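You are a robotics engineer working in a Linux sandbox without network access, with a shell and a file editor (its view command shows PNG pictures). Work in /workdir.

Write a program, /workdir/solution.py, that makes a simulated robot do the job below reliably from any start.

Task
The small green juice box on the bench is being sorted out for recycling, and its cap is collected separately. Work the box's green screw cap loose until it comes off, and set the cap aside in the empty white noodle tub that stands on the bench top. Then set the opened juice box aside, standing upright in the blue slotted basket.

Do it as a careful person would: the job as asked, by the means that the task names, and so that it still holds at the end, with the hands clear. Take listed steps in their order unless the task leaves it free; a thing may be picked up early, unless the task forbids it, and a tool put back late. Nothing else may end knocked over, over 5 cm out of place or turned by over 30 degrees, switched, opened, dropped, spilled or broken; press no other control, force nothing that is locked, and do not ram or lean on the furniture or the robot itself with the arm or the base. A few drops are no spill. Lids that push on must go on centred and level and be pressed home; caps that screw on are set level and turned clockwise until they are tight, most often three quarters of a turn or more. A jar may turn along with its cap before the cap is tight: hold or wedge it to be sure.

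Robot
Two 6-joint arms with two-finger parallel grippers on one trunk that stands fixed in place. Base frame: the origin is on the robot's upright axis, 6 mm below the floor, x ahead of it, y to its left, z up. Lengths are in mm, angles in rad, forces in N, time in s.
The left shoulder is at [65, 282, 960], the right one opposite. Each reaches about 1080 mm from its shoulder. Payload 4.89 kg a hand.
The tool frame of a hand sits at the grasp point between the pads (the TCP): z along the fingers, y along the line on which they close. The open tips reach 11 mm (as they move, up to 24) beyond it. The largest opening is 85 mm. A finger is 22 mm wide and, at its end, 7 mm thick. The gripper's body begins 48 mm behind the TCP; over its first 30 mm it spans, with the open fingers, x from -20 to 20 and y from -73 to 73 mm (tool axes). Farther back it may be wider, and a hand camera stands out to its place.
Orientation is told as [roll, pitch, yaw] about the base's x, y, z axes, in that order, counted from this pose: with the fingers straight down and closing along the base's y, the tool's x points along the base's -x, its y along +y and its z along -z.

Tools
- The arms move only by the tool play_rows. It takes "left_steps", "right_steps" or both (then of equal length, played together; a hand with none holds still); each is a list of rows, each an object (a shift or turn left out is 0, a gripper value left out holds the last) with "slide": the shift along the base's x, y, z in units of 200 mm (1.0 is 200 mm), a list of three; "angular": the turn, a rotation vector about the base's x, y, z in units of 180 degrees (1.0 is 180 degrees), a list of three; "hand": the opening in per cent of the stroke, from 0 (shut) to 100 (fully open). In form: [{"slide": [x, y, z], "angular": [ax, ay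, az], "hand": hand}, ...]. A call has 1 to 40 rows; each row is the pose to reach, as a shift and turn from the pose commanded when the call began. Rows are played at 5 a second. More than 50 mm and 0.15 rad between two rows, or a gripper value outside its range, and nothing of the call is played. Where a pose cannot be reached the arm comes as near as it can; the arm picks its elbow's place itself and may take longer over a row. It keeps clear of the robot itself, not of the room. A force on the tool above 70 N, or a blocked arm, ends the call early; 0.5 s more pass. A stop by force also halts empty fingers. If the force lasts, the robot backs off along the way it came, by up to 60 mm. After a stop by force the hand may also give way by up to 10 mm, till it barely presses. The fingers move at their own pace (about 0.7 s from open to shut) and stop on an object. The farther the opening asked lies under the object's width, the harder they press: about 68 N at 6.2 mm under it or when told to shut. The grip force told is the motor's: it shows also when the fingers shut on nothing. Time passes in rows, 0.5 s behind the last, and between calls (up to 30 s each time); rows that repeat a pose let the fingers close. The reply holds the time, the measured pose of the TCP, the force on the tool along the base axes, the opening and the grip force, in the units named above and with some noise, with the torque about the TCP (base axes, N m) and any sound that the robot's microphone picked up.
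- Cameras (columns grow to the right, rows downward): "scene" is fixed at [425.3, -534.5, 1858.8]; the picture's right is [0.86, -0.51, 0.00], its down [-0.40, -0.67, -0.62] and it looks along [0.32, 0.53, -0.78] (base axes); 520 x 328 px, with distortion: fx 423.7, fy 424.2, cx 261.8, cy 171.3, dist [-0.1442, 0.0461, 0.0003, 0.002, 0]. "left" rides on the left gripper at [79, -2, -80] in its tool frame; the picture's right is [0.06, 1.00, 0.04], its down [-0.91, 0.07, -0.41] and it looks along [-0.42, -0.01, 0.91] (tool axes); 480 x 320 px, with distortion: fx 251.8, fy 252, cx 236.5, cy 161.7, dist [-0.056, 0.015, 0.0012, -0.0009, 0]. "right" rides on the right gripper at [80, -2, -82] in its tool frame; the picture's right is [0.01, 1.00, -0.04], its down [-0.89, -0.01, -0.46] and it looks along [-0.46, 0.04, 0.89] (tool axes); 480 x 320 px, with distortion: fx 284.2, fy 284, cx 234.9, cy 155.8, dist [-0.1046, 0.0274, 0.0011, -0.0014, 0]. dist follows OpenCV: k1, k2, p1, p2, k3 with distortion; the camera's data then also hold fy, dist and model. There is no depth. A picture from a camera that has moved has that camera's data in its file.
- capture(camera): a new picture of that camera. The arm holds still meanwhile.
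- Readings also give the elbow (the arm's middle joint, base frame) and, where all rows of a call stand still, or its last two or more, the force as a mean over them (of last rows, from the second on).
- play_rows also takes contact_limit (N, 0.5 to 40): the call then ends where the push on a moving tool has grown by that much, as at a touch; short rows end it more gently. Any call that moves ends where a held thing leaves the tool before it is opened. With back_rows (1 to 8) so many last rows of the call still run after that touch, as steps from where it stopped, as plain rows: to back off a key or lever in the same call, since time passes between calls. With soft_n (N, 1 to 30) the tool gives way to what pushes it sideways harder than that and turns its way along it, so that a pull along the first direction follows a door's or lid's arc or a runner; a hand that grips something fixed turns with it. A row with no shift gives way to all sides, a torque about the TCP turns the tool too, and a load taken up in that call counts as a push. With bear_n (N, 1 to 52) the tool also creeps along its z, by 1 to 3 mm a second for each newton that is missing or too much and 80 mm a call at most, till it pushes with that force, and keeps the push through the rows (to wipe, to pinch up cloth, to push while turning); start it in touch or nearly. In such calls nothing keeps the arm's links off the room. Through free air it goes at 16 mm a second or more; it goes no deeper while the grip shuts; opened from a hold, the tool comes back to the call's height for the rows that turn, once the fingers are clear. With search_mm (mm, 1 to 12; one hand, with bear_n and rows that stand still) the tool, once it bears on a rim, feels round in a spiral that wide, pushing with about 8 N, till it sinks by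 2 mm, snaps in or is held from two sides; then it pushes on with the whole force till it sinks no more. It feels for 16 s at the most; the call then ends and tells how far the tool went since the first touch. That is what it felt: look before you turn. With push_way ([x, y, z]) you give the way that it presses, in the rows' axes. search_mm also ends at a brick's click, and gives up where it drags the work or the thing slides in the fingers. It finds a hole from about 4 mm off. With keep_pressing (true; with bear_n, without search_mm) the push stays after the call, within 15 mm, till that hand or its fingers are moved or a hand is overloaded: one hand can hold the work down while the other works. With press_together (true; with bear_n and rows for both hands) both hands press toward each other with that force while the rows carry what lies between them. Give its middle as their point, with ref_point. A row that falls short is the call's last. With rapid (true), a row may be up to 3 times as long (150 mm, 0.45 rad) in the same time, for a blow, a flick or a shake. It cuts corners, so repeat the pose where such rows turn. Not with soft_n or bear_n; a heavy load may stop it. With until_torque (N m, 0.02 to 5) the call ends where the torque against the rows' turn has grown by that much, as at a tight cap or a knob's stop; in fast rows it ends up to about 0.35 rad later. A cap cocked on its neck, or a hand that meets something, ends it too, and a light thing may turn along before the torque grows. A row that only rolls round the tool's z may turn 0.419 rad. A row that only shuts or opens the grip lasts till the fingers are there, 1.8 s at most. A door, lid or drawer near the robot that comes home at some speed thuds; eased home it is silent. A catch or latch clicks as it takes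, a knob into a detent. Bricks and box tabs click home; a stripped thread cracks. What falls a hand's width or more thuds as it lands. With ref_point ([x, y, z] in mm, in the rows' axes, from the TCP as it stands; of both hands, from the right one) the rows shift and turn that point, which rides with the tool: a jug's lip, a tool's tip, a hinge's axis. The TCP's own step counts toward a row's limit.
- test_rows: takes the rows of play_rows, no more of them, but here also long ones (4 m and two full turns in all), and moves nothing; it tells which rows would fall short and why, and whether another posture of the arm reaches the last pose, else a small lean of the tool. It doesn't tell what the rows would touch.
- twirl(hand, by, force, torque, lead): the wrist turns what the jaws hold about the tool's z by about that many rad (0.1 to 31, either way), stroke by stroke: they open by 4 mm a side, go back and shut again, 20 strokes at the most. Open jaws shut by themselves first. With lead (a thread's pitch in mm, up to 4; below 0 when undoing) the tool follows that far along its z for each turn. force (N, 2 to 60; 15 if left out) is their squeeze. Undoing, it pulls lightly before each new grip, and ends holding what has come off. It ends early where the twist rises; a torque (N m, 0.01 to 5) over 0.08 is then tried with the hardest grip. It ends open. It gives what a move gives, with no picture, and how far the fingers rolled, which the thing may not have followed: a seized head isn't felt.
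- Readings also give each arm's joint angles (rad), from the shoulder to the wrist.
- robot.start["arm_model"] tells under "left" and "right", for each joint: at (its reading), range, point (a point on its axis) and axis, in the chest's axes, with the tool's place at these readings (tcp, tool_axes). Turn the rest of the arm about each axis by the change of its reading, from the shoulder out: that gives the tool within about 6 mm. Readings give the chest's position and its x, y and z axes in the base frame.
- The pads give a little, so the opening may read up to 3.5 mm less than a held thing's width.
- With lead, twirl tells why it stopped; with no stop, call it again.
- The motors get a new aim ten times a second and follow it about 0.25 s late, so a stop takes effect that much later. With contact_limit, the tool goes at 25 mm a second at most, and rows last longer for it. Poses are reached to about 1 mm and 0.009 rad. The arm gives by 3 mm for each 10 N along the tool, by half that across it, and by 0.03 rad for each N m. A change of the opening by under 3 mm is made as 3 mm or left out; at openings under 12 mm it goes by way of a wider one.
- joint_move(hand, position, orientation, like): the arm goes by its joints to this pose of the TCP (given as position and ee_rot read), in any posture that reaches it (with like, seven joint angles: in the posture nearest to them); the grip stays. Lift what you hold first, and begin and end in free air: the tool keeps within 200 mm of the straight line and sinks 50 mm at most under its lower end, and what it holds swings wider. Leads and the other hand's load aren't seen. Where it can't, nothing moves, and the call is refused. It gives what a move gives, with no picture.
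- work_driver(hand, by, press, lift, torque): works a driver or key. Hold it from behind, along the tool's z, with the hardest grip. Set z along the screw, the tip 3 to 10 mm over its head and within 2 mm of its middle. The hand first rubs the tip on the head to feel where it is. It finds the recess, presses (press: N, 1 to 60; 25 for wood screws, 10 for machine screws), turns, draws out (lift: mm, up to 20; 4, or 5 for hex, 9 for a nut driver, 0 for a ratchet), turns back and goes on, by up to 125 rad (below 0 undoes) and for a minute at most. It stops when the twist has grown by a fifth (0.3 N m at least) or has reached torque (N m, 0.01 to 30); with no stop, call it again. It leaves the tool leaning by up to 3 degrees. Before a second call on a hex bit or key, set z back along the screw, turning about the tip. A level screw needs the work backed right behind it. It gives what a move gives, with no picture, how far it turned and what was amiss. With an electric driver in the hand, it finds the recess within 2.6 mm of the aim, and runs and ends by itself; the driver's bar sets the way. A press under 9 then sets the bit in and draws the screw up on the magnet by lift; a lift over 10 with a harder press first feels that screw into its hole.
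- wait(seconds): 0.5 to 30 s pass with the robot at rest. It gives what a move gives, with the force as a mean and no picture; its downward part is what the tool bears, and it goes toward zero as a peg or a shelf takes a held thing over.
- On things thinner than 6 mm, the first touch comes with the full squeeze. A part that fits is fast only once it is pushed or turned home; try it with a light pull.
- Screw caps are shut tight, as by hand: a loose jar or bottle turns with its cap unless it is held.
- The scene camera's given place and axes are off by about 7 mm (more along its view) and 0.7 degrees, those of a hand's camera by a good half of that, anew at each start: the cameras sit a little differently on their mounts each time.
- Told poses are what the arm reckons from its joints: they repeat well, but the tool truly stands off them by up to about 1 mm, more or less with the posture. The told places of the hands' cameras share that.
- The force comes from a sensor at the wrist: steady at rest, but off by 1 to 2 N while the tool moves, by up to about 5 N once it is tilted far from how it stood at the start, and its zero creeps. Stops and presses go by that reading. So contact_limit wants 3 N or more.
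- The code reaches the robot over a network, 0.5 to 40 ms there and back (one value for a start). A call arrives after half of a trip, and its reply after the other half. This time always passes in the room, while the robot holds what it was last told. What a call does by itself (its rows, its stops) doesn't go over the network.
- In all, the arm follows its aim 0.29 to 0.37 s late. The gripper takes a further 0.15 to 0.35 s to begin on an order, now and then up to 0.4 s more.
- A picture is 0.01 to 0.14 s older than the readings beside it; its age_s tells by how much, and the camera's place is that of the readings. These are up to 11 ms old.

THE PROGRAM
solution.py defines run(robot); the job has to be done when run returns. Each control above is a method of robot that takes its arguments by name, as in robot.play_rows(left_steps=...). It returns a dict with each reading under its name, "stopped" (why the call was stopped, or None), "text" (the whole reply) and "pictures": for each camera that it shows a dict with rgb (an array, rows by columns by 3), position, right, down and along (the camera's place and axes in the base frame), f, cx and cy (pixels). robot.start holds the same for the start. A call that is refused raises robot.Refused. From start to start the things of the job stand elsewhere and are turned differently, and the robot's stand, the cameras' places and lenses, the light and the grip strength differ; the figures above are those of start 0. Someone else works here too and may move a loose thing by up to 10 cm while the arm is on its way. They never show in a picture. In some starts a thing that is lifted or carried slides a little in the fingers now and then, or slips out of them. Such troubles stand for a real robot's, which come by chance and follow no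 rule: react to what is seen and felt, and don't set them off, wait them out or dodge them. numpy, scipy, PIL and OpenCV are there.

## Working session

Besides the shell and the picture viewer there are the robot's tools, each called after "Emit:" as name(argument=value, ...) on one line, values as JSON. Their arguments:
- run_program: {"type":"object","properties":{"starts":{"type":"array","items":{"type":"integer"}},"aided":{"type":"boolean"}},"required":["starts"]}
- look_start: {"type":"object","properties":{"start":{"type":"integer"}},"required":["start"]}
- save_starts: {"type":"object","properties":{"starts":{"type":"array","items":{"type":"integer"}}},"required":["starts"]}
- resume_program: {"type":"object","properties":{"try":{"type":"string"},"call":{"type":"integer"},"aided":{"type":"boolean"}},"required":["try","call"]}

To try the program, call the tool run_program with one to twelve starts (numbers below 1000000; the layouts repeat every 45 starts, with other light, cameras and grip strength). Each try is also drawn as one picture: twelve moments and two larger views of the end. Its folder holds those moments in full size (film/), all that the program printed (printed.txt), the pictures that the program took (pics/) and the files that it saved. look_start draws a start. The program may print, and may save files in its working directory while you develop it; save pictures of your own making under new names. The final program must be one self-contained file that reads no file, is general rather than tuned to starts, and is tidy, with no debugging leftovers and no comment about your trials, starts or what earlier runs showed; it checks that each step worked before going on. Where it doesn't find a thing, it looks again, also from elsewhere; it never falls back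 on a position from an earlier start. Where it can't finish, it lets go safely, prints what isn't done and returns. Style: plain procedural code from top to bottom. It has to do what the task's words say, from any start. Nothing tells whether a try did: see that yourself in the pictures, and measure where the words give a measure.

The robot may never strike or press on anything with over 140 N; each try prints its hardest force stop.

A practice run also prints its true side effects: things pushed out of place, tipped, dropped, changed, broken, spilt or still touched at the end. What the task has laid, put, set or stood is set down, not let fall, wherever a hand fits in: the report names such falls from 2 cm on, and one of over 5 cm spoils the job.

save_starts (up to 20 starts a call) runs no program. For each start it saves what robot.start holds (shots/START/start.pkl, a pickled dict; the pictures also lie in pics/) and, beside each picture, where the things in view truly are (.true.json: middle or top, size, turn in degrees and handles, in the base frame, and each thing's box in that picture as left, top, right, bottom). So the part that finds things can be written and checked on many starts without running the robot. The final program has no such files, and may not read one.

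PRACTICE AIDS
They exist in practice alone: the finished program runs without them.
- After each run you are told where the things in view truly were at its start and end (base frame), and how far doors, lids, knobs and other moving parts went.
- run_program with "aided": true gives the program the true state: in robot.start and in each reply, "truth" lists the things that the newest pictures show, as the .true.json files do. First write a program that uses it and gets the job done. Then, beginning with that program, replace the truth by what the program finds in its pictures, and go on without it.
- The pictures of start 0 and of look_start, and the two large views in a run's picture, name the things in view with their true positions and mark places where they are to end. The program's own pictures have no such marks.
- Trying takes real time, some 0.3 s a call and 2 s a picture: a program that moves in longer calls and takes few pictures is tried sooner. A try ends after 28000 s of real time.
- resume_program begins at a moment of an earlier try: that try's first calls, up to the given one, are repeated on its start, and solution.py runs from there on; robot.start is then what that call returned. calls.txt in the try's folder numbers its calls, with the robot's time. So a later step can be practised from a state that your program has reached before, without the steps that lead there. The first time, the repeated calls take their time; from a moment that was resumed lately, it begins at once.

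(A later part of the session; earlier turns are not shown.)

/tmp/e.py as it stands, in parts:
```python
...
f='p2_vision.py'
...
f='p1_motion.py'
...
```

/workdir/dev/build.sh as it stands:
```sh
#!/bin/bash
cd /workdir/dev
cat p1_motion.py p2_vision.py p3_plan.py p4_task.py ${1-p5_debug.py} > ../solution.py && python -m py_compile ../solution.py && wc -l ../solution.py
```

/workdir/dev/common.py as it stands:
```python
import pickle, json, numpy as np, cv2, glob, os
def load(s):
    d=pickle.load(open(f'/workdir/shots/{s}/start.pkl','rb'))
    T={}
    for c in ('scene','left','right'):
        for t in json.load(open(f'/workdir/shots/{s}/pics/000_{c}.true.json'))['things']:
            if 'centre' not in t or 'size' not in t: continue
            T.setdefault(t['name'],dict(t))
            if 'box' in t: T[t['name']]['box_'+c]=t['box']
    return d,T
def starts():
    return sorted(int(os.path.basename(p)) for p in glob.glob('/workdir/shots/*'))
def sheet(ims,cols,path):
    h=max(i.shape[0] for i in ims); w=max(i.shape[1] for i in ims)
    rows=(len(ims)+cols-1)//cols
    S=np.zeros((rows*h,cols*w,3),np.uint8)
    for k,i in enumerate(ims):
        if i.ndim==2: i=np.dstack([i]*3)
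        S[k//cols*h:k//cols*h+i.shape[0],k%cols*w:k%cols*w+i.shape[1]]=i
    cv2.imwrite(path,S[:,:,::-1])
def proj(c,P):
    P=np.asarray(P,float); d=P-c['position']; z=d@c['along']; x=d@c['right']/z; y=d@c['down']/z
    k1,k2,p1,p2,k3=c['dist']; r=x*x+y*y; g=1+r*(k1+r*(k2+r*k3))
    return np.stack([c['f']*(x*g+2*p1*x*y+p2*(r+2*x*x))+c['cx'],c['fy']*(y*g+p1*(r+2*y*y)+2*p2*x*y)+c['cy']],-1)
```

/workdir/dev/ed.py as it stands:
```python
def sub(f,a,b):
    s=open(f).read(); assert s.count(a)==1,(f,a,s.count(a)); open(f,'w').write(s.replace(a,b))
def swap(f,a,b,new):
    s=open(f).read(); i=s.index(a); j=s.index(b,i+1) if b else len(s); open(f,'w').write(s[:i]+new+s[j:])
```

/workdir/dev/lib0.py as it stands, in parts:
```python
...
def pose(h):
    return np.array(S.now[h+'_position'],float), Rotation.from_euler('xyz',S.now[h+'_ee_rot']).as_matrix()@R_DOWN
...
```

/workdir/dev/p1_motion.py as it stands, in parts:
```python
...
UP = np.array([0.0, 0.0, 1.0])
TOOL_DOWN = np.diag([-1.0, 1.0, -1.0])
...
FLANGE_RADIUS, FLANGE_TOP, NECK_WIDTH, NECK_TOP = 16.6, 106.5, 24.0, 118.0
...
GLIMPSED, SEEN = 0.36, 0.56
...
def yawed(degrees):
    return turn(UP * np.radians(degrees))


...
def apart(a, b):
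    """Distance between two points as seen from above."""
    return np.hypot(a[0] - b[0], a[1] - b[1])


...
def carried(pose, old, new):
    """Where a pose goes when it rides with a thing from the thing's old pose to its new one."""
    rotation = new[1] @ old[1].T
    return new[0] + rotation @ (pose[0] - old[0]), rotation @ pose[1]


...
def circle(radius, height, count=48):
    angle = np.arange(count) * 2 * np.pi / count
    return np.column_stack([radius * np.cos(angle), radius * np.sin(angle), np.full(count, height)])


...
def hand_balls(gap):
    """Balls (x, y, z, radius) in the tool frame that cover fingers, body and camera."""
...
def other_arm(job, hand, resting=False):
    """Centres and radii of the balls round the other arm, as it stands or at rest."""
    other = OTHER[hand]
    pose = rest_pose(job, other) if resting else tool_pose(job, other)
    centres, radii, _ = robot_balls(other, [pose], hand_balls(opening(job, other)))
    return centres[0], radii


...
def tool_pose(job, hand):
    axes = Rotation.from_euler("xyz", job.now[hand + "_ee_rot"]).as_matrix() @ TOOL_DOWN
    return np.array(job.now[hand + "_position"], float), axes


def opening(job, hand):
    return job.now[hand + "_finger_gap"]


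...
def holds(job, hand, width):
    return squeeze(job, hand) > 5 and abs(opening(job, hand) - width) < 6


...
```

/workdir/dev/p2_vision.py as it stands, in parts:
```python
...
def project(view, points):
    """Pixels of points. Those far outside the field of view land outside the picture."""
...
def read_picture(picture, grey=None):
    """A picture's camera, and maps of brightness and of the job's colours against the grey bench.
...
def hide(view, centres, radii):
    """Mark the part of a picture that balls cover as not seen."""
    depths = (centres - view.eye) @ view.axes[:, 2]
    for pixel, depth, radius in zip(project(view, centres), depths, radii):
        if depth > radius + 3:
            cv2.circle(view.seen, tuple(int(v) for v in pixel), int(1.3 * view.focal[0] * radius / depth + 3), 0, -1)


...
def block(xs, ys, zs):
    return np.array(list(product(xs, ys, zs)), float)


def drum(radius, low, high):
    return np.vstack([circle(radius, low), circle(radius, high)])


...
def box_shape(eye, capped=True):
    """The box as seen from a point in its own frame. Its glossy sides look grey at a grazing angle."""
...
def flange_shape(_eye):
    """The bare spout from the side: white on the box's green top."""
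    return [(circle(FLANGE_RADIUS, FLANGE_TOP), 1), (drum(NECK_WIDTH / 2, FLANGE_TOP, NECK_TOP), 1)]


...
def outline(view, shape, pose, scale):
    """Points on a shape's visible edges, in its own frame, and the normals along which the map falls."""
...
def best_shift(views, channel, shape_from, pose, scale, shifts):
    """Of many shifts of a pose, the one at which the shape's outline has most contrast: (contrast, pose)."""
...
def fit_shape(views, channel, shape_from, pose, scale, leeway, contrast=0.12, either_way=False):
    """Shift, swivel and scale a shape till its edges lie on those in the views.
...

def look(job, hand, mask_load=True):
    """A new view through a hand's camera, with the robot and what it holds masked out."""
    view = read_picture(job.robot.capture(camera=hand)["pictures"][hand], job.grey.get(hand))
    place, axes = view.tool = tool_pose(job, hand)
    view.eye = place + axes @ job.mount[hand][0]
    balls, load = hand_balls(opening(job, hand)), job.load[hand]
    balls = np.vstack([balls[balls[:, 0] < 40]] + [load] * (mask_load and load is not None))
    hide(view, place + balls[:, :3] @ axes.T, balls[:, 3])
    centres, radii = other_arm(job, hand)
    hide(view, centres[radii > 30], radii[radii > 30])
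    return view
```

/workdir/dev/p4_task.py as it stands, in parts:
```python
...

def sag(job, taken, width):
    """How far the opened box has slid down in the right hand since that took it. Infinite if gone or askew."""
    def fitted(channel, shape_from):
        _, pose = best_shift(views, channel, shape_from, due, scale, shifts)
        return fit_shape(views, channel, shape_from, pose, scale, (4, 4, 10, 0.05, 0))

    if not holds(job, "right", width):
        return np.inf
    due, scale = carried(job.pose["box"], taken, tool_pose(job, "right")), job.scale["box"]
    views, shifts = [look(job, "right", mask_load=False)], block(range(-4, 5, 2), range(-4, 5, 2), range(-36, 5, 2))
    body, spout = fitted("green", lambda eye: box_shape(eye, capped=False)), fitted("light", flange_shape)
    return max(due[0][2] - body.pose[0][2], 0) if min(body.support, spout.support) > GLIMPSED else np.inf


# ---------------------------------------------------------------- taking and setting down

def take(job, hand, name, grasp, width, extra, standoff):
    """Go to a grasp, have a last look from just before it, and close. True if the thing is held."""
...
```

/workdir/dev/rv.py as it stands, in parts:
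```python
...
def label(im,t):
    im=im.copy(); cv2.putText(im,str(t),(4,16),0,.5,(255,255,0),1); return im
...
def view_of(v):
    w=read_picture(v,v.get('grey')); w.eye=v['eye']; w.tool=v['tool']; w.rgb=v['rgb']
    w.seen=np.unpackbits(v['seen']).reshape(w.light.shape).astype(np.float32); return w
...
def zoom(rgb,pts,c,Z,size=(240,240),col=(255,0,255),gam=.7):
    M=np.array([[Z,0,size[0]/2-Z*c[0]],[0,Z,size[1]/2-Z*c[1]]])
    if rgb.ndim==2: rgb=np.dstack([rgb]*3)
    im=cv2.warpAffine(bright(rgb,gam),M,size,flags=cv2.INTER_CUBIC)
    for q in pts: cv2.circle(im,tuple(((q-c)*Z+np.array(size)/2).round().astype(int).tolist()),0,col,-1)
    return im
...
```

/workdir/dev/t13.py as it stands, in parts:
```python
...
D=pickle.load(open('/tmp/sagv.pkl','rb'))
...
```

View /workdir/view/fin.png

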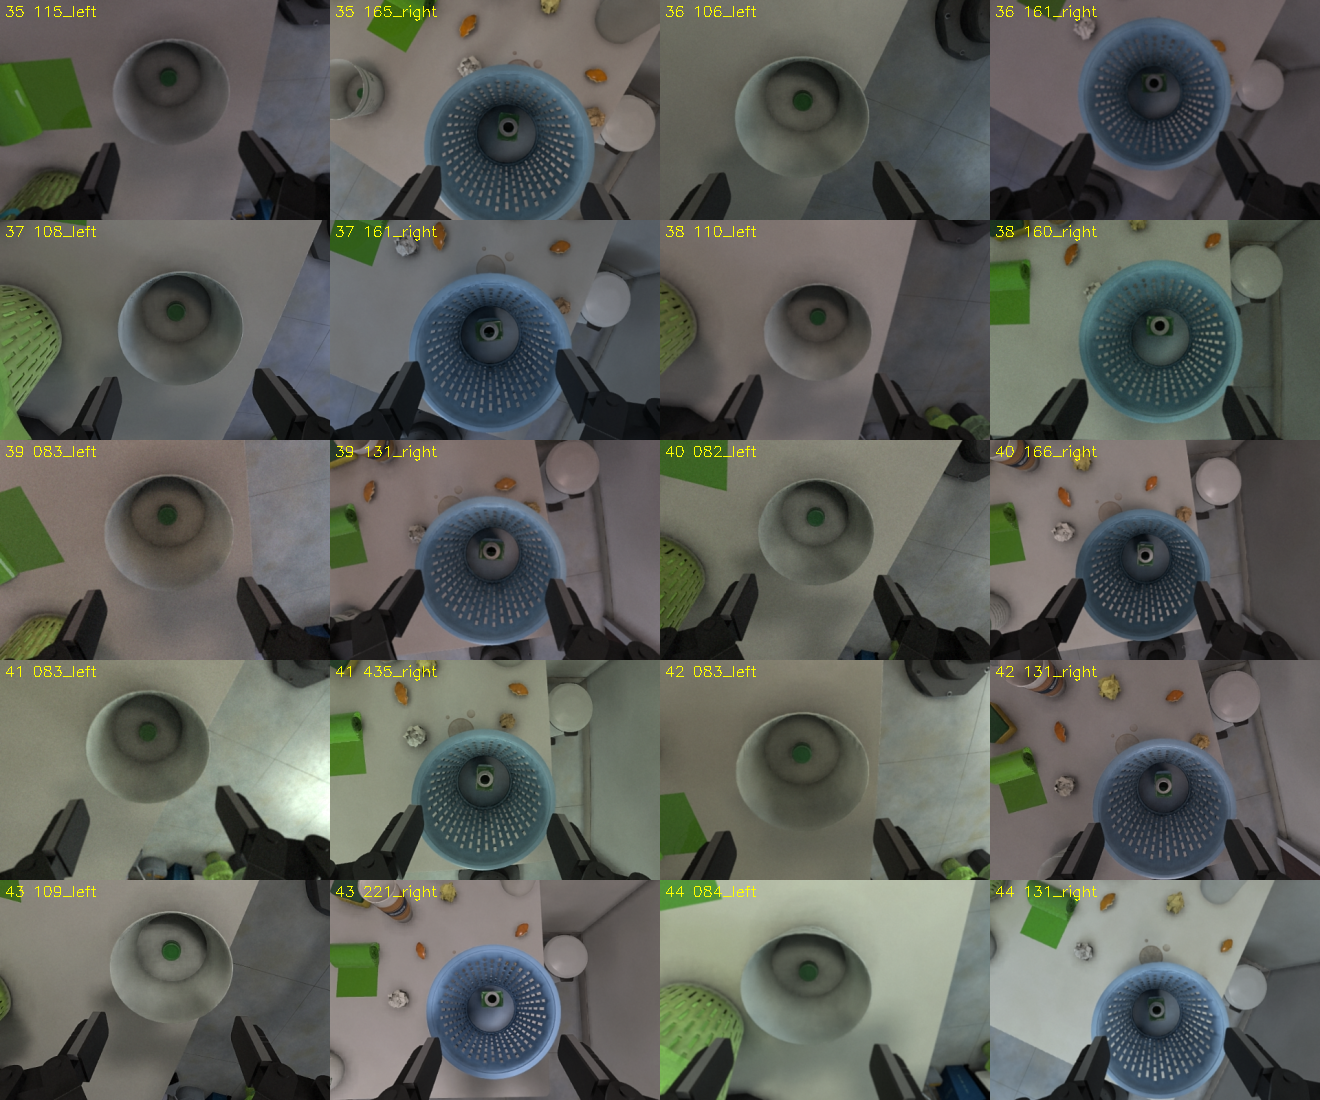

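View /workdir/view/seq41.png

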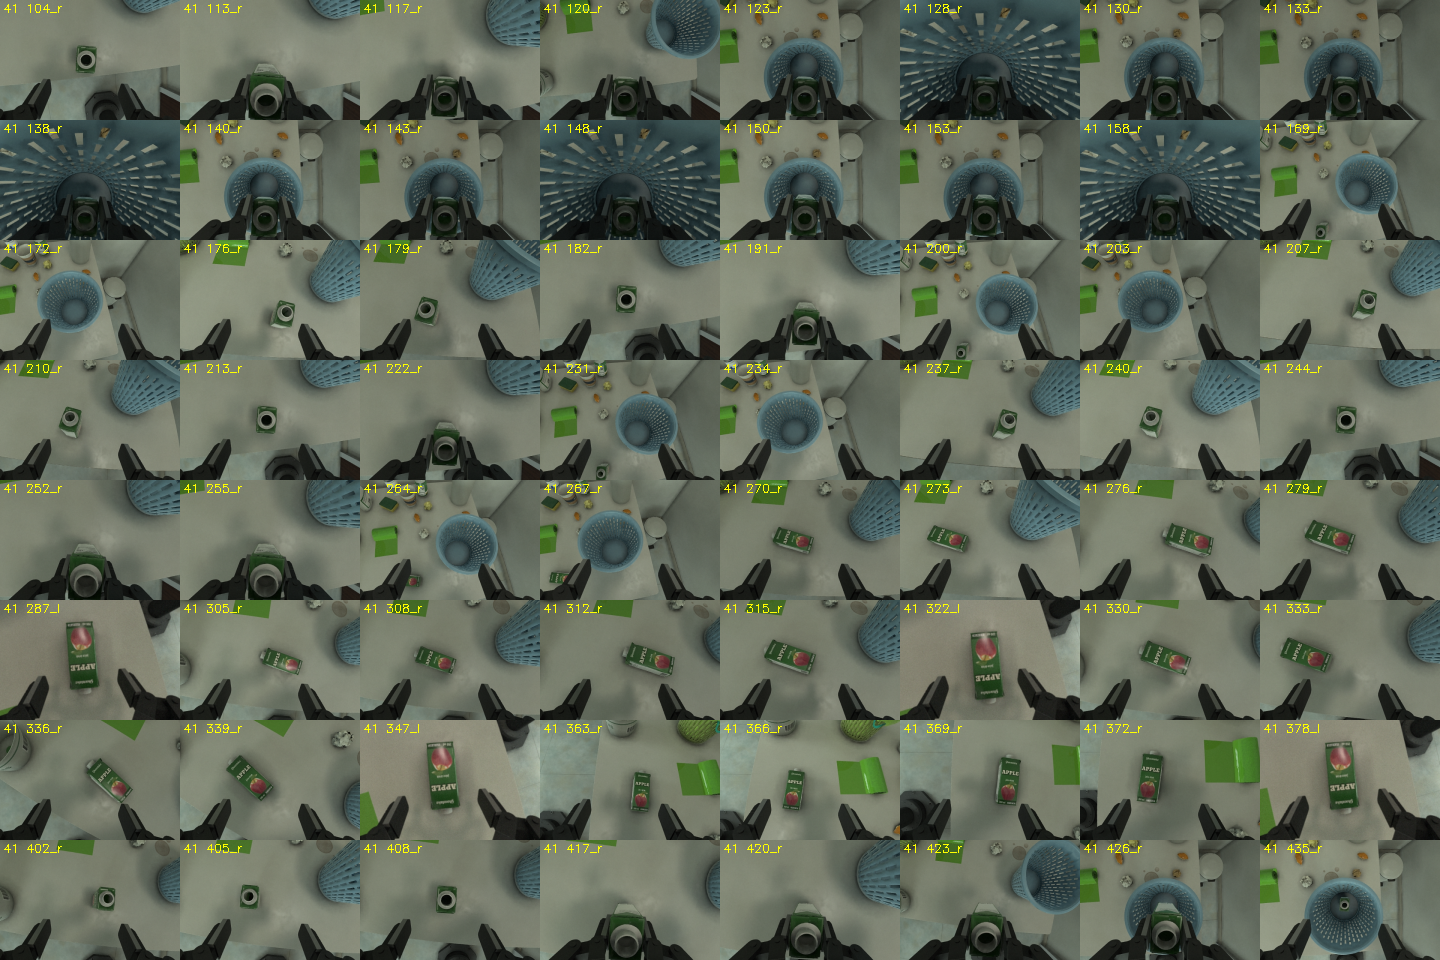

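View /workdir/view/seq43.png

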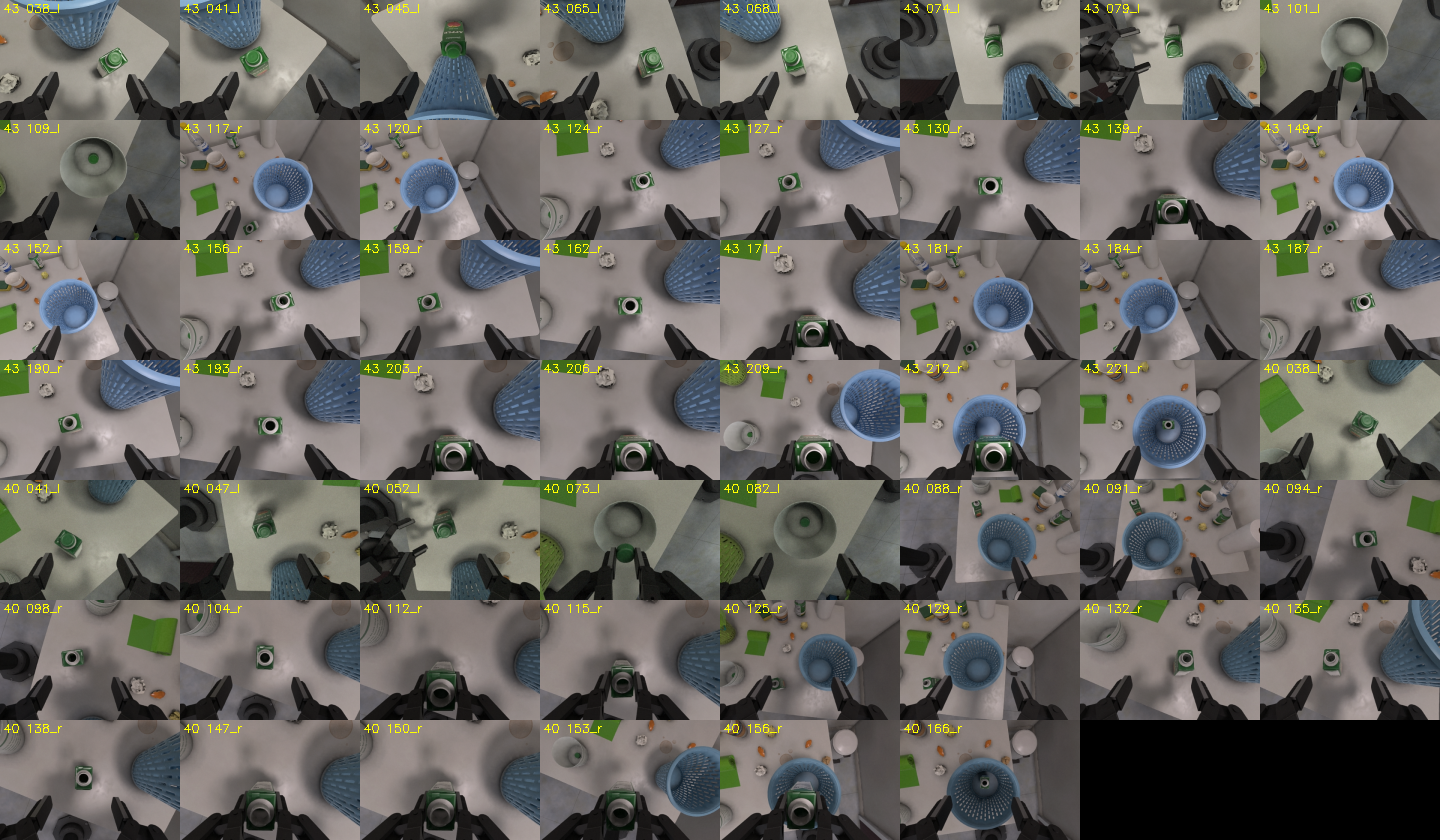

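```bash
cd /workdir/dev && cat ../runs/038_start41/pics/113_right.json | tr -d ' \n' | cut -c1-600; echo; sed -n 1,40p rv.py
```

```text
{"position":[735.9,121.6,991.7],"right":[-0.1638,-0.9851,0.0537],"down":[-0.9836,0.1673,0.0685],"along":[-0.0764,-0.0416,-0.9962],"f":253.8,"cx":238.5,"cy":157.4,"fy":253.8,"dist":[-0.0888,0.0078,0.0006,0.001,0],"model":"radial","age_s":0.016}

import sys,time
from common import pickle,glob,sheet,json
exec(''.join(open(f).read() for f in ('p1_motion.py','p2_vision.py','p3_plan.py','p4_task.py')))
np.set_printoptions(suppress=True,precision=2,linewidth=170)
def loadrun(name): return pickle.load(open(f'/workdir/runs/{name}/views.pkl','rb'))
def bright(rgb,g=.7): return ((rgb/255.)**g*255).astype(np.uint8)
def label(im,t):
    im=im.copy(); cv2.putText(im,str(t),(4,16),0,.5,(255,255,0),1); return im
if __name__=='__main__':
    ims=[]
    for a in sys.argv[1:]:
        n,ids=a.split(':'); V=loadrun(n)['V']
        ims+=[label(bright(V[int(i)]['rgb']),f'{n} v{i}') for i in ids.split(',')]
    sheet(ims,min(3,len(ims)),'../view/b.png')
def view_of(v):
    w=read_picture(v,v.get('grey')); w.eye=v['eye']; w.tool=v['tool']; w.rgb=v['rgb']
    w.seen=np.unpackbits(v['seen']).reshape(w.light.shape).astype(np.float32); return w
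def true(v,name):
    L=[t for t in v['truth'] or [] if t['name']==name]; return min(L,key=lambda t:t['centre'][1]) if L else None
def zoom(rgb,pts,c,Z,size=(240,240),col=(255,0,255),gam=.7):
    M=np.array([[Z,0,size[0]/2-Z*c[0]],[0,Z,size[1]/2-Z*c[1]]])
    if rgb.ndim==2: rgb=np.dstack([rgb]*3)
    im=cv2.warpAffine(bright(rgb,gam),M,size,flags=cv2.INTER_CUBIC)
    for q in pts: cv2.circle(im,tuple(((q-c)*Z+np.array(size)/2).round().astype(int).tolist()),0,col,-1)
    return im
def job_of(run,i=-1):
    R=loadrun(run); v=R['V'][i]; c=R['clutter']
    job=SimpleNamespace(robot=None,now={},bench=v['bench'],edge=R['edge'],clutter=c and SimpleNamespace(origin=c['origin'],cell=c['cell'],distance=c['distance'].astype(float)),
        pose=dict(v['pose']),mount=R['mount'],scale=dict(v['scale']),load=dict.fromkeys(SIDE),capped=v.get('capped',True),home={},grey={})
    for h in SIDE: job.now.update({h+'_position':rest_pose(job,h)[0],h+'_ee_rot':[0,0,0],h+'_finger_gap':85})
    return job,R['V']
```

```bash
cd /workdir/dev && cat > t16.py <<'E'
from rv import *
def vw(n):
    d=f'../runs/038_start41/pics/{n:03d}_right'; p=json.load(open(d+'.json')); p['rgb']=cv2.imread(d+'.png')[...,::-1].copy(); w=read_picture(p,G); w.rgb=p['rgb']; return w
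G=None; G=np.median([vw(n).grey for n in (15,19,22)],axis=0)
st=json.load(open('../runs/038_start41/pics/000_right.json')); camaxes=TOOL_DOWN.T@np.column_stack([st['right'],st['down'],st['along']])
w=vw(113); body=lambda e:box_shape(e,False)
due=(np.array([692,129,764.5+30]),yawed(-14))
_,p=best_shift([w],'green',body,due,1,block(range(-10,11),range(-10,11),(0,))); f=fit_shape([w],'green',body,p,1,(4,4,4,.05,0)); print(f.pose[0],f.support)
due0,cam0=f.pose,(w.eye,w.axes); ims=[]
for n in (113,117,120,128,130,138,140,148,150,158):
    w=vw(n); due=carried(due0,cam0,(w.eye,w.axes)); ax=w.axes@camaxes.T; place=w.eye-ax@[80,-2,-82]
    b=hand_balls(35); b=b[b[:,0]<40]; hide(w,place+b[:,:3]@ax.T,b[:,3]); out=[]
    for ch,sh in (('green',body),('light',flange_shape)):
        _,p=best_shift([w],ch,sh,due,1,block(range(-4,5,2),range(-4,5,2),range(-36,5,2))); f=fit_shape([w],ch,sh,p,1,(4,4,10,.05,0))
        out.append(f'{ch} {due[0][2]-f.pose[0][2]:.0f} s{f.support:.2f} n{f.count}')
    print(n,*out)
E
python t16.py
```

```text
[690.17 127.78 794.93] 0.8603369299122702
113 green 0 s0.87 n89 light 4 s0.88 n83
117 green 16 s0.74 n125 light 12 s0.69 n71
120 green 16 s0.74 n125 light 12 s0.72 n70
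128 green 17 s0.69 n124 light 13 s0.68 n70
130 green 17 s0.81 n125 light 13 s0.65 n71
138 green 17 s0.74 n124 light 13 s0.68 n70
140 green 16 s0.77 n125 light 13 s0.62 n72
148 green 16 s0.73 n125 light 13 s0.68 n71
150 green 19 s0.78 n125 light 13 s0.69 n68
158 green 19 s0.77 n126 light 14 s0.67 n69
```

```bash
cd /workdir/dev && cat >> t16.py <<'E'
for n in (113,117,128):
    w=vw(n); due=carried(due0,cam0,(w.eye,w.axes)); ax=w.axes@camaxes.T; place=w.eye-ax@[80,-2,-82]
    b=hand_balls(35); b=b[b[:,0]<40]; hide(w,place+b[:,:3]@ax.T,b[:,3])
    for ch,sh,R in (('green',body,4),('light',flange_shape,4),('light',flange_shape,16)):
        _,p=best_shift([w],ch,sh,due,1,block(range(-R,R+1,2),range(-R,R+1,2),range(-36,5,2))); f=fit_shape([w],ch,sh,p,1,(4,4,10,.05,0))
        loc,_=outline(w,sh((w.eye-f.pose[0])@f.pose[1]),f.pose,1); px=project(w,f.pose[0]+loc@f.pose[1].T)
        ims.append(label(zoom(w.rgb,px,project(w,due[0]+UP*95),2.2,(330,300)),f'{n} {(f.pose[0]-due[0]).round()} s{f.support:.2f}'))
sheet(ims,3,'../view/b.png')
E
python t16.py >/dev/null
```

```text
(no output)
```

View /workdir/view/b.png

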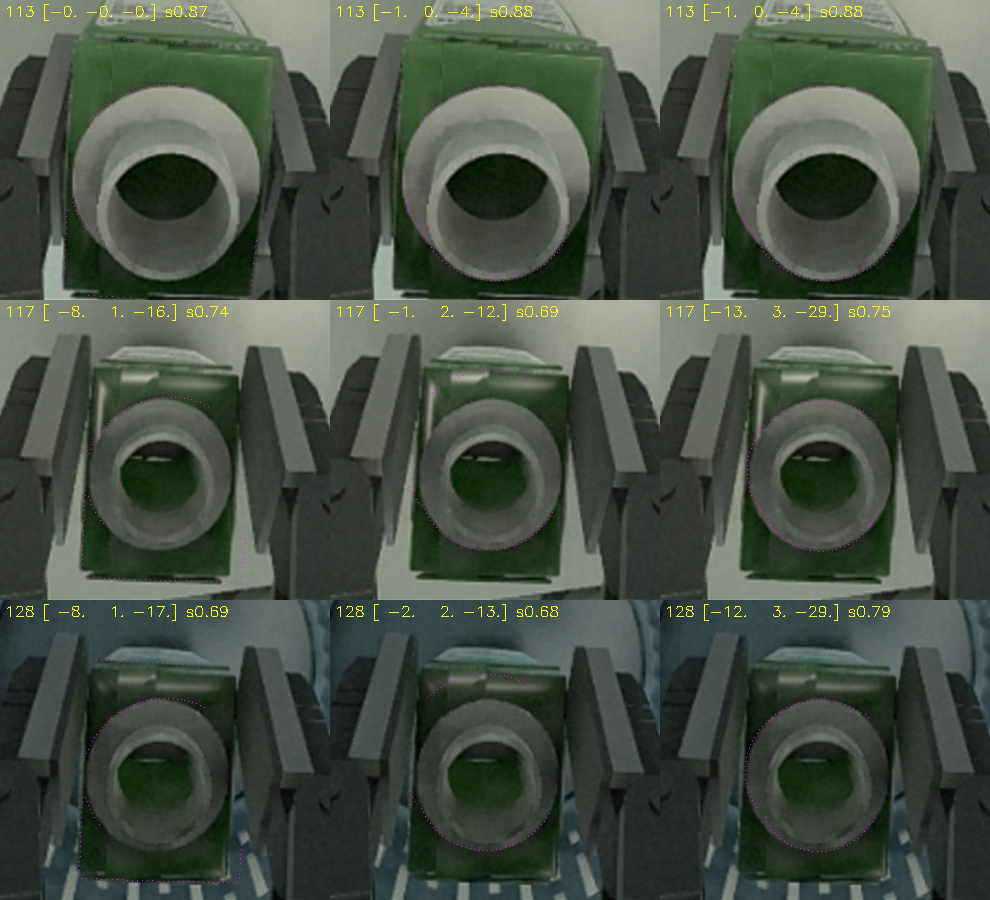

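```bash
cd /workdir/dev && cat > t17.py <<'E'
from t13 import *
def one(d):
    r,i,v,taken,t=d; w=view_of(v); due=carried(v['pose']['box'],taken,v['tool']); s=v['scale']['box']; body=lambda e:box_shape(e,False)
    def fitted(ch,sh,p,span,hs):
        st=np.arange(-span,span+1,2); _,p=best_shift([w],ch,sh,p,s,block(st,st,hs)); return fit_shape([w],ch,sh,p,s,(4,4,10,.05,0))
    t0=time.time(); sp=fitted('light',flange_shape,due,20,range(-40,5,3)); dt=time.time()-t0
    b=fitted('green',body,sp.pose,4,range(-2,15,2))
    g=fitted('green',body,due,20,range(-40,5,3))
    return [(due[0][2]-f.pose[0][2]-t,f.support,apart(f.pose[0],due[0]),dt) for f in (sp,b,g)]
if __name__=='__main__':
    with Pool(2) as p: A=np.array(p.map(one,D))
    T=np.array([d[-1] for d in D]); O=pickle.load(open('/tmp/sagA.pkl','rb'))
    print('old',np.percentile(O[:,0,0],[0,1,10,50,90,99,100]))
    for k in range(3):
        print(k,np.percentile(A[:,k,0],[0,1,10,50,90,99,100]),'big',np.percentile(A[T>12,k,0],[0,50,100]),'sup',np.percentile(A[:,k,1],[0,1,5,50]),'side',np.percentile(A[T<4,k,2],[50,99,100]),A[0,0,3])
    for j in list(np.argsort(-T)[:18])+list(np.argsort(-abs(A[:,1,0]))[:8]): print(D[j][0],D[j][1],f'T{T[j]:.0f}',*[f'| {T[j]+a[0]:.0f} s{a[1]:.2f} side{a[2]:.0f}' for a in A[j]])
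    pickle.dump(A,open('/tmp/sagB.pkl','wb'))
E
time python t17.py
```

```text
old [-15.89  -8.72  -0.63   2.05   5.19  10.67  19.04]
0 [ 1.    1.79  3.13  4.99  7.08 32.51 39.11] big [ 1.    4.89 17.63] sup [0.35 0.46 0.61 0.9 ] side [ 2.53 12.15 23.94] 0.06673312187194824
1 [-14.26 -13.47  -0.64   2.32   5.9   36.42  40.26] big [-3.55  2.18  9.75] sup [0.15 0.3  0.58 0.75] side [ 1.79 13.66 24.27] 0.06673312187194824
2 [-15.89  -4.22  -0.24   2.45   5.85  42.79  45.07] big [-3.62  2.34 14.  ] sup [0.15 0.24 0.47 0.75] side [ 1.81 17.42 20.17] 0.06673312187194824
033_start454 23 T32 | 36 s0.92 side0 | 33 s0.79 side1 | 33 s0.78 side1
033_start455 26 T31 | 37 s0.86 side9 | 35 s0.81 side8 | 35 s0.81 side8
033_start451 20 T30 | 33 s0.95 side7 | 31 s0.80 side6 | 31 s0.80 side6
026_start4 23 T30 | 34 s0.91 side13 | 33 s0.79 side14 | 33 s0.79 side14
035_start481 34 T30 | 39 s0.81 side13 | 36 s0.87 side12 | 36 s0.87 side12
034_start469 22 T30 | 31 s0.94 side1 | 32 s0.74 side1 | 32 s0.74 side1
026_start10 73 T30 | 35 s0.88 side6 | 32 s0.79 side4 | 32 s0.81 side4
026_start10 26 T30 | 36 s0.88 side6 | 35 s0.76 side7 | 34 s0.76 side7
033_start452 19 T30 | 34 s0.90 side3 | 29 s0.77 side1 | 29 s0.75 side1
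024_start16 23 T29 | 35 s0.99 side15 | 36 s0.65 side15 | 36 s0.66 side15
022_start6 22 T29 | 36 s0.91 side4 | 32 s0.75 side2 | 33 s0.75 side2
025_start15 19 T26 | 30 s0.89 side2 | 23 s0.69 side1 | 23 s0.69 side1
026_start10 66 T24 | 29 s0.91 side3 | 27 s0.75 side2 | 27 s0.73 side2
026_start10 60 T22 | 27 s0.89 side2 | 22 s0.70 side1 | 22 s0.73 side1
033_start461 45 T22 | 27 s0.87 side2 | 29 s0.62 side3 | 28 s0.59 side2
033_start455 19 T22 | 26 s0.79 side3 | 22 s0.73 side2 | 22 s0.73 side2
025_start3 59 T20 | 24 s0.85 side3 | 21 s0.82 side2 | 21 s0.81 side2
022_start9 38 T18 | 24 s0.96 side3 | 23 s0.73 side3 | 23 s0.73 side3
035_start477 23 T-1 | 31 s0.47 side13 | 40 s0.40 side18 | 44 s0.38 side19
035_start477 22 T-0 | 32 s0.47 side14 | 37 s0.40 side17 | 42 s0.41 side19
035_start477 24 T-1 | 32 s0.48 side13 | 37 s0.39 side16 | 41 s0.40 side18
024_start20 23 T-1 | 36 s0.35 side11 | 36 s0.15 side11 | 3 s0.88 side2
034_start462 24 T-0 | 28 s0.51 side9 | 36 s0.24 side13 | 2 s0.87 side1
034_start462 23 T0 | 38 s0.45 side12 | 36 s0.41 side13 | 43 s0.37 side15
035_start476 33 T-0 | 31 s0.45 side11 | 34 s0.26 side13 | 42 s0.37 side16
035_start476 34 T0 | 32 s0.46 side11 | 34 s0.28 side13 | 42 s0.37 side16
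real	0m35.468s
user	1m3.714s
sys	0m5.796s
```

```bash
cd /workdir/dev && cat > t18.py <<'E'
from t13 import *
body=lambda e:box_shape(e,False)
def est(w,due,s):
    def fitted(ch,sh,p,span,hs):
        st=np.arange(-span,span+1,2); _,p=best_shift([w],ch,sh,p,s,block(st,st,hs)); return fit_shape([w],ch,sh,p,s,(4,4,10,.05,0))
    best=lambda ch,sh:max((fitted(ch,sh,due,R,range(-36,5,2)) for R in (4,16)),key=lambda f:f.support)
    sp=best('light',flange_shape); b=fitted('green',body,sp.pose,2,range(0,11,2)); g=best('green',body)
    return [(due[0][2]-f.pose[0][2],f.support,apart(f.pose[0],due[0])) for f in (sp,b,g)]
def one(d):
    r,i,v,taken,t=d; return est(view_of(v),carried(v['pose']['box'],taken,v['tool']),v['scale']['box'])
if __name__=='__main__':
    with Pool(2) as p: A=np.array(p.map(one,D))
    T=np.array([d[-1] for d in D]); E=A[:,:,0]-T[:,None]
    for k in range(3):
        print(k,np.percentile(E[:,k],[0,1,10,50,90,99,100]),'big',np.percentile(E[T>12,k],[0,50,100]),'sup',np.percentile(A[:,k,1],[0,1,5,50]))
    for j in list(np.argsort(-abs(E[:,1]))[:6])+list(np.argsort(-abs(E[:,2]))[:6]): print(D[j][0],D[j][1],f'T{T[j]:.0f}',*[f'| {a[0]:.0f} s{a[1]:.2f} side{a[2]:.0f}' for a in A[j]])
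    src=open('t16.py').read(); exec(src[src.index('def vw'):src.index('for n in (113,117,120')])
    for n in (113,117,120,128,130,138,140,148,150,158):
        w=vw(n); due=carried(due0,cam0,(w.eye,w.axes)); ax=w.axes@camaxes.T; place=w.eye-ax@[80,-2,-82]
        b=hand_balls(35); b=b[b[:,0]<40]; hide(w,place+b[:,:3]@ax.T,b[:,3]); print(n,*[f'| {a[0]:.0f} s{a[1]:.2f} side{a[2]:.0f}' for a in est(w,due,1)])
E
time python t18.py
```

```text
0 [-2.7   1.63  3.12  4.95  6.94 11.38 14.57] big [1.   4.88 8.27] sup [0.6  0.62 0.68 0.9 ]
1 [-13.92  -6.11  -0.66   2.15   5.15   7.62  11.11] big [-3.56  2.33  7.59] sup [0.5  0.56 0.61 0.76]
2 [-15.89  -3.68  -0.57   2.07   5.23  10.67  19.04] big [-3.62  2.34  8.79] sup [0.43 0.53 0.61 0.76]
035_start474 23 T0 | 3 s0.94 side2 | -14 s0.76 side1 | 2 s0.80 side2
035_start474 24 T0 | 3 s0.96 side2 | -13 s0.75 side1 | 2 s0.70 side2
035_start474 22 T0 | 3 s0.95 side2 | -13 s0.75 side1 | 2 s0.86 side2
027_start2 21 T-1 | 5 s0.92 side3 | 10 s0.84 side4 | 10 s0.84 side4
026_start2 21 T0 | 6 s0.97 side4 | -10 s0.80 side2 | -10 s0.79 side2
027_start2 45 T-1 | 4 s0.95 side2 | 8 s0.75 side3 | 12 s0.78 side4
027_start24 22 T1 | 7 s0.88 side2 | 6 s0.73 side2 | 20 s0.44 side3
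027_start24 24 T1 | 7 s0.82 side2 | 6 s0.67 side2 | 18 s0.43 side3
033_start459 36 T1 | 7 s1.00 side4 | -0 s0.82 side1 | -15 s0.88 side4
024_start16 48 T8 | 13 s0.93 side2 | 5 s0.77 side0 | -7 s0.70 side3
027_start2 45 T-1 | 4 s0.95 side2 | 8 s0.75 side3 | 12 s0.78 side4
032_start2 26 T-0 | 5 s0.89 side3 | 7 s0.72 side4 | 11 s0.73 side5
[690.17 127.78 794.93] 0.8603369299122702
113 | 4 s0.88 side1 | 3 s0.77 side1 | 0 s0.87 side0
117 | 29 s0.75 side13 | 22 s0.69 side9 | 16 s0.74 side8
120 | 29 s0.75 side13 | 22 s0.70 side10 | 16 s0.74 side8
128 | 29 s0.79 side13 | 21 s0.67 side9 | 17 s0.69 side8
130 | 29 s0.79 side13 | 22 s0.69 side9 | 17 s0.81 side8
138 | 29 s0.77 side13 | 21 s0.71 side9 | 17 s0.74 side8
140 | 29 s0.78 side13 | 21 s0.70 side9 | 16 s0.77 side8
148 | 29 s0.77 side13 | 21 s0.70 side9 | 16 s0.73 side8
150 | 33 s0.81 side14 | 29 s0.59 side12 | 19 s0.78 side9
158 | 33 s0.80 side14 | 33 s0.52 side19 | 20 s0.78 side9
real	0m44.694s
user	1m19.131s
sys	0m5.643s
```

```bash
cd /workdir/dev && cat > t19.py <<'E'
from t13 import *
PS=[(16.6,10.5),(16.1,10.5),(16.1,10.0),(15.8,10.5)]
def est(w,due,s):
    out=[]
    for fr,nr in PS:
        sh=lambda e:[(circle(fr,FLANGE_TOP),1),(drum(nr,FLANGE_TOP,NECK_TOP),1)]
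        def fitted(span):
            st=np.arange(-span,span+1,2); _,p=best_shift([w],'light',sh,due,s,block(st,st,range(-36,5,2))); return fit_shape([w],'light',sh,p,s,(4,4,10,0,0))
        f=max(map(fitted,(4,16)),key=lambda f:f.support); out.append((due[0][2]-f.pose[0][2],f.support,apart(f.pose[0],due[0])))
    return out
def one(d):
    r,i,v,taken,t=d; return est(view_of(v),carried(v['pose']['box'],taken,v['tool']),v['scale']['box'])
if __name__=='__main__':
    with Pool(2) as p: A=np.array(p.map(one,D))
    T=np.array([d[-1] for d in D]); E=A[:,:,0]-T[:,None]
    for k in range(len(PS)):
        print(PS[k],np.percentile(E[:,k],[0,1,10,50,90,99,100]),'big',np.percentile(E[T>12,k],[0,50,100]),'sup',np.percentile(A[:,k,1],[0,1,5,50]))
    src=open('t16.py').read(); exec(src[src.index('def vw'):src.index('for n in (113,117,120')])
    for n in (113,117,128,150):
        w=vw(n); due=carried(due0,cam0,(w.eye,w.axes)); ax=w.axes@camaxes.T; place=w.eye-ax@[80,-2,-82]
        b=hand_balls(35); b=b[b[:,0]<40]; hide(w,place+b[:,:3]@ax.T,b[:,3]); print(n,*[f'| {a[0]:.0f} s{a[1]:.2f} side{a[2]:.0f}' for a in est(w,due,1)])
E
time python t19.py
```

```text
(16.6, 10.5) [-2.42 -1.44 -0.08  1.56  4.09 11.27 14.62] big [-2.07  1.41 10.96] sup [0.53 0.66 0.74 0.93]
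(16.1, 10.5) [-4.88 -3.01 -1.67 -0.26  1.94 12.24 26.32] big [-4.88 -1.13 13.97] sup [0.52 0.69 0.76 0.97]
(16.1, 10.0) [-6.09 -4.21 -2.76 -1.1   1.43 12.27 26.26] big [-6.09 -1.92 15.17] sup [0.52 0.66 0.74 0.94]
(15.8, 10.5) [-6.53 -4.17 -2.71 -1.15  0.75 11.43 12.48] big [-6.53 -2.49  1.32] sup [0.66 0.68 0.75 0.95]
[690.17 127.78 794.93] 0.8603369299122702
113 | -0 s0.97 side0 | -2 s0.99 side1 | -3 s0.97 side1 | -2 s0.95 side1
117 | 25 s0.72 side11 | 23 s0.74 side10 | 22 s0.72 side10 | 22 s0.72 side9
128 | 25 s0.74 side11 | 23 s0.75 side10 | 22 s0.73 side10 | 22 s0.74 side9
150 | 28 s0.79 side13 | 26 s0.80 side11 | 25 s0.78 side11 | 25 s0.79 side11
real	1m8.672s
user	2m5.935s
sys	0m6.635s
```

```bash
cd /workdir/dev && cat > t20.py <<'E'
from t13 import *
sh=lambda e:[(circle(16.6,FLANGE_TOP),1),(drum(10.5,FLANGE_TOP,NECK_TOP),1)]
CH=('light','white','white2')
def est(w,due,s,ch):
    w.white=w.light-w.green; w.white2=w.light-2*w.colour
    def fitted(span):
        st=np.arange(-span,span+1,2); _,p=best_shift([w],ch,sh,due,s,block(st,st,range(-36,5,2))); return fit_shape([w],ch,sh,p,s,(4,4,10,0,0))
    return max(map(fitted,(4,16)),key=lambda f:f.support)
def one(d):
    r,i,v,taken,t=d; due=carried(v['pose']['box'],taken,v['tool']); w=view_of(v)
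    return [(due[0][2]-f.pose[0][2]-t,f.support) for f in (est(w,due,v['scale']['box'],ch) for ch in CH)]
if __name__=='__main__':
    with Pool(2) as p: A=np.array(p.map(one,D))
    for k in range(len(CH)): print(CH[k],np.percentile(A[:,k,0],[0,1,10,50,90,99,100]),np.percentile(A[:,k,1],[0,1,5,50]))
    ims=[]
    for j in np.argsort(-A[:,0,0])[:12]:
        r,i,v,taken,t=D[j]; w=view_of(v); due=carried(v['pose']['box'],taken,v['tool']); s=v['scale']['box']; f=est(w,due,s,'light')
        loc,_=outline(w,sh(0),f.pose,s); px=project(w,f.pose[0]+s*loc@f.pose[1].T)
        ims.append(label(zoom((w.rgb*(.6+.4*w.seen[...,None])).astype(np.uint8),px,project(w,due[0]+UP*95),1.8,(280,250)),f'{r[:3]}_{r[9:]} T{t:.0f} {A[j,:,0].round()} s{f.support:.2f}'))
    sheet(ims,4,'../view/b.png')
E
time python t20.py
```

```text
light [-2.42 -1.44 -0.08  1.56  4.09 11.27 14.62] [0.53 0.66 0.74 0.93]
white [-3.72 -2.05 -0.67  1.    3.6  13.16 14.96] [0.64 0.67 0.76 0.94]
white2 [-5.67 -2.45 -0.82  0.94  3.46 13.3  15.32] [0.64 0.69 0.76 0.95]
real	0m52.293s
user	1m35.346s
sys	0m5.628s
```

View /workdir/view/b.png

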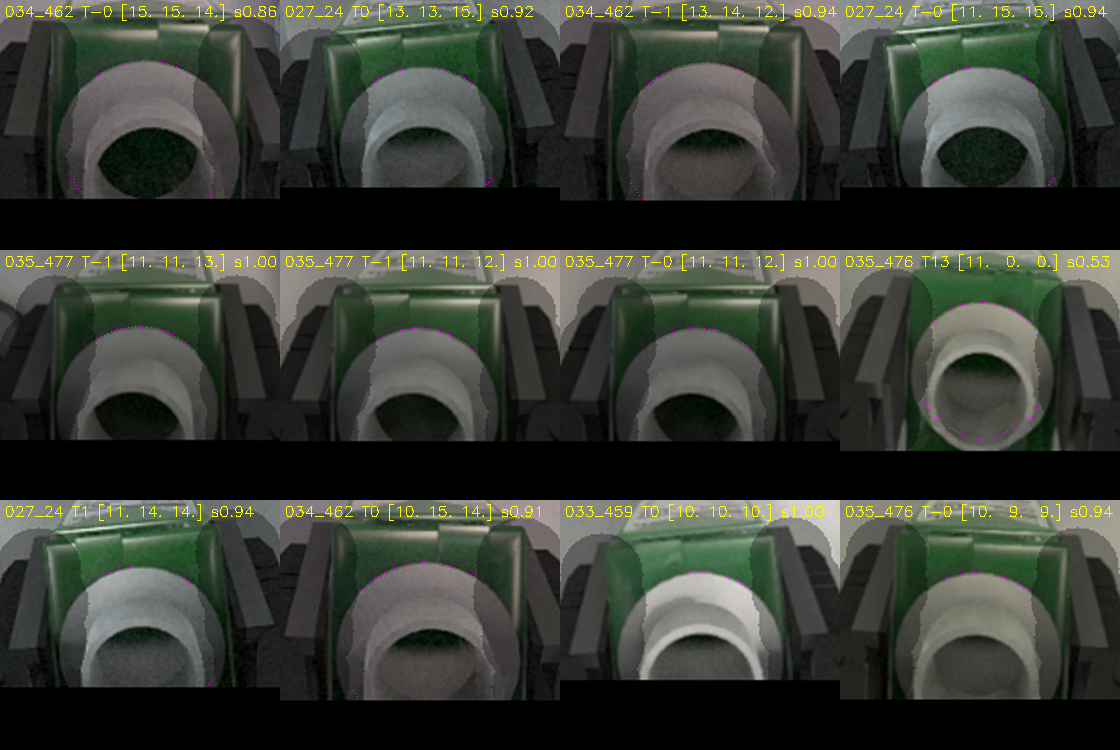

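```bash
cd /workdir/dev && sed -i 's/    w.white=w.light-w.green;/    w.seen[:]=1; w.white=w.light-w.green;/' t20.py && time python t20.py
```

```text
light [-1.1  -0.77  0.77  2.76  4.82  6.98 13.74] [0.57 0.6  0.67 0.81]
white [-2.27 -1.36  0.18  2.26  4.38  6.69 13.3 ] [0.52 0.58 0.66 0.79]
white2 [-2.9  -1.35  0.06  2.17  4.25  6.53 13.48] [0.47 0.57 0.66 0.78]
real	1m28.950s
user	2m37.118s
sys	0m15.316s
```

```bash
cd /workdir/dev && grep -n mask_load p[1-5]*.py && cat > f5.py <<'E'
from ed import *
sub('p2_vision.py','(drum(NECK_WIDTH / 2, FLANGE_TOP, NECK_TOP), 1)]','(drum(NECK_WIDTH / 2 - 1.5, FLANGE_TOP, NECK_TOP), 1)]')
swap('p2_vision.py','def look(job','','''def look(job, hand, masked=True):
    """A new view through a hand's camera, as a rule with the robot and what it holds masked out."""
    view = read_picture(job.robot.capture(camera=hand)["pictures"][hand], job.grey.get(hand))
    place, axes = view.tool = tool_pose(job, hand)
    view.eye = place + axes @ job.mount[hand][0]
    if masked:
        balls, load = hand_balls(opening(job, hand)), job.load[hand]
        balls = np.vstack([balls[balls[:, 0] < 40]] + [load] * (load is not None))
        hide(view, place + balls[:, :3] @ axes.T, balls[:, 3])
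        centres, radii = other_arm(job, hand)
        hide(view, centres[radii > 30], radii[radii > 30])
    return view
''')
swap('p4_task.py','def sag(job','\n\n# ---------------------------------------------------------------- taking and','''def sag(job, taken, width):
    """How far the opened box has slid down in the right hand since that took it. Infinite if gone or not seen."""
    def fitted(span):
        across = range(-span, span + 1, 2)
        _, pose = best_shift(views, "light", flange_shape, due, scale, block(across, across, range(-36, 5, 2)))
        return fit_shape(views, "light", flange_shape, pose, scale, (4, 4, 10, 0, 0))

    if not holds(job, "right", width):
        return np.inf
    due, scale = carried(job.pose["box"], taken, tool_pose(job, "right")), job.scale["box"]
    views = [look(job, "right", masked=False)]
    best = max(fitted(4), fitted(16), key=lambda fit: fit.support)
    return max(due[0][2] - best.pose[0][2], 0) if best.support > GLIMPSED else np.inf
''')
E
python f5.py && cat > t21.py <<'E'
from t13 import *
def est(w,due,s):
    w.seen[:]=1
    def fitted(span):
        st=np.arange(-span,span+1,2); _,p=best_shift([w],'light',flange_shape,due,s,block(st,st,range(-36,5,2))); return fit_shape([w],'light',flange_shape,p,s,(4,4,10,0,0))
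    F=list(map(fitted,(4,16))); return [(round(float(due[0][2]-f.pose[0][2])),round(float(f.support),2)) for f in F]
def one(d):
    r,i,v,taken,t=d; return est(view_of(v),carried(v['pose']['box'],taken,v['tool']),v['scale']['box'])
if __name__=='__main__':
    src=open('t16.py').read(); exec(src[src.index('def vw'):src.index('for n in (113,117,120')])
    for n in (113,117,120,128,130,138,140,148,150,158):
        w=vw(n); print(n,est(w,carried(due0,cam0,(w.eye,w.axes)),1))
    with Pool(2) as p: A=p.map(one,D)
    for d,a in zip(D,A):
        if max(abs(a[0][0]-d[-1]),abs(a[1][0]-d[-1]))>8: print(d[0],d[1],round(d[-1]),a)
E
python t21.py; ./build.sh
```

```text
p2_vision.py:424:def look(job, hand, mask_load=True):
p2_vision.py:430:    balls = np.vstack([balls[balls[:, 0] < 40]] + [load] * (mask_load and load is not None))
p4_task.py:132:    views, shifts = [look(job, "right", mask_load=False)], block(range(-4, 5, 2), range(-4, 5, 2), range(-36, 5, 2))
[690.17 127.78 794.93] 0.8603369299122702
113 [(1, 0.87), (1, 0.87)]
117 [(8, 0.41), (24, 0.63)]
120 [(8, 0.41), (26, 0.61)]
128 [(7, 0.46), (25, 0.59)]
130 [(-4, 0.32), (25, 0.59)]
138 [(7, 0.48), (25, 0.58)]
140 [(-3, 0.32), (26, 0.58)]
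148 [(8, 0.46), (25, 0.57)]
150 [(24, 0.36), (29, 0.66)]
158 [(-3, 0.26), (29, 0.66)]
021_start58 39 12 [(26, 0.63), (26, 0.63)]
024_start16 23 29 [(7, 0.27), (36, 0.99)]
024_start4 41 12 [(18, 0.76), (41, 0.52)]
026_start4 23 30 [(7, 0.29), (35, 0.89)]
035_start481 34 30 [(4, 0.34), (38, 0.81)]
1633 ../solution.py
```

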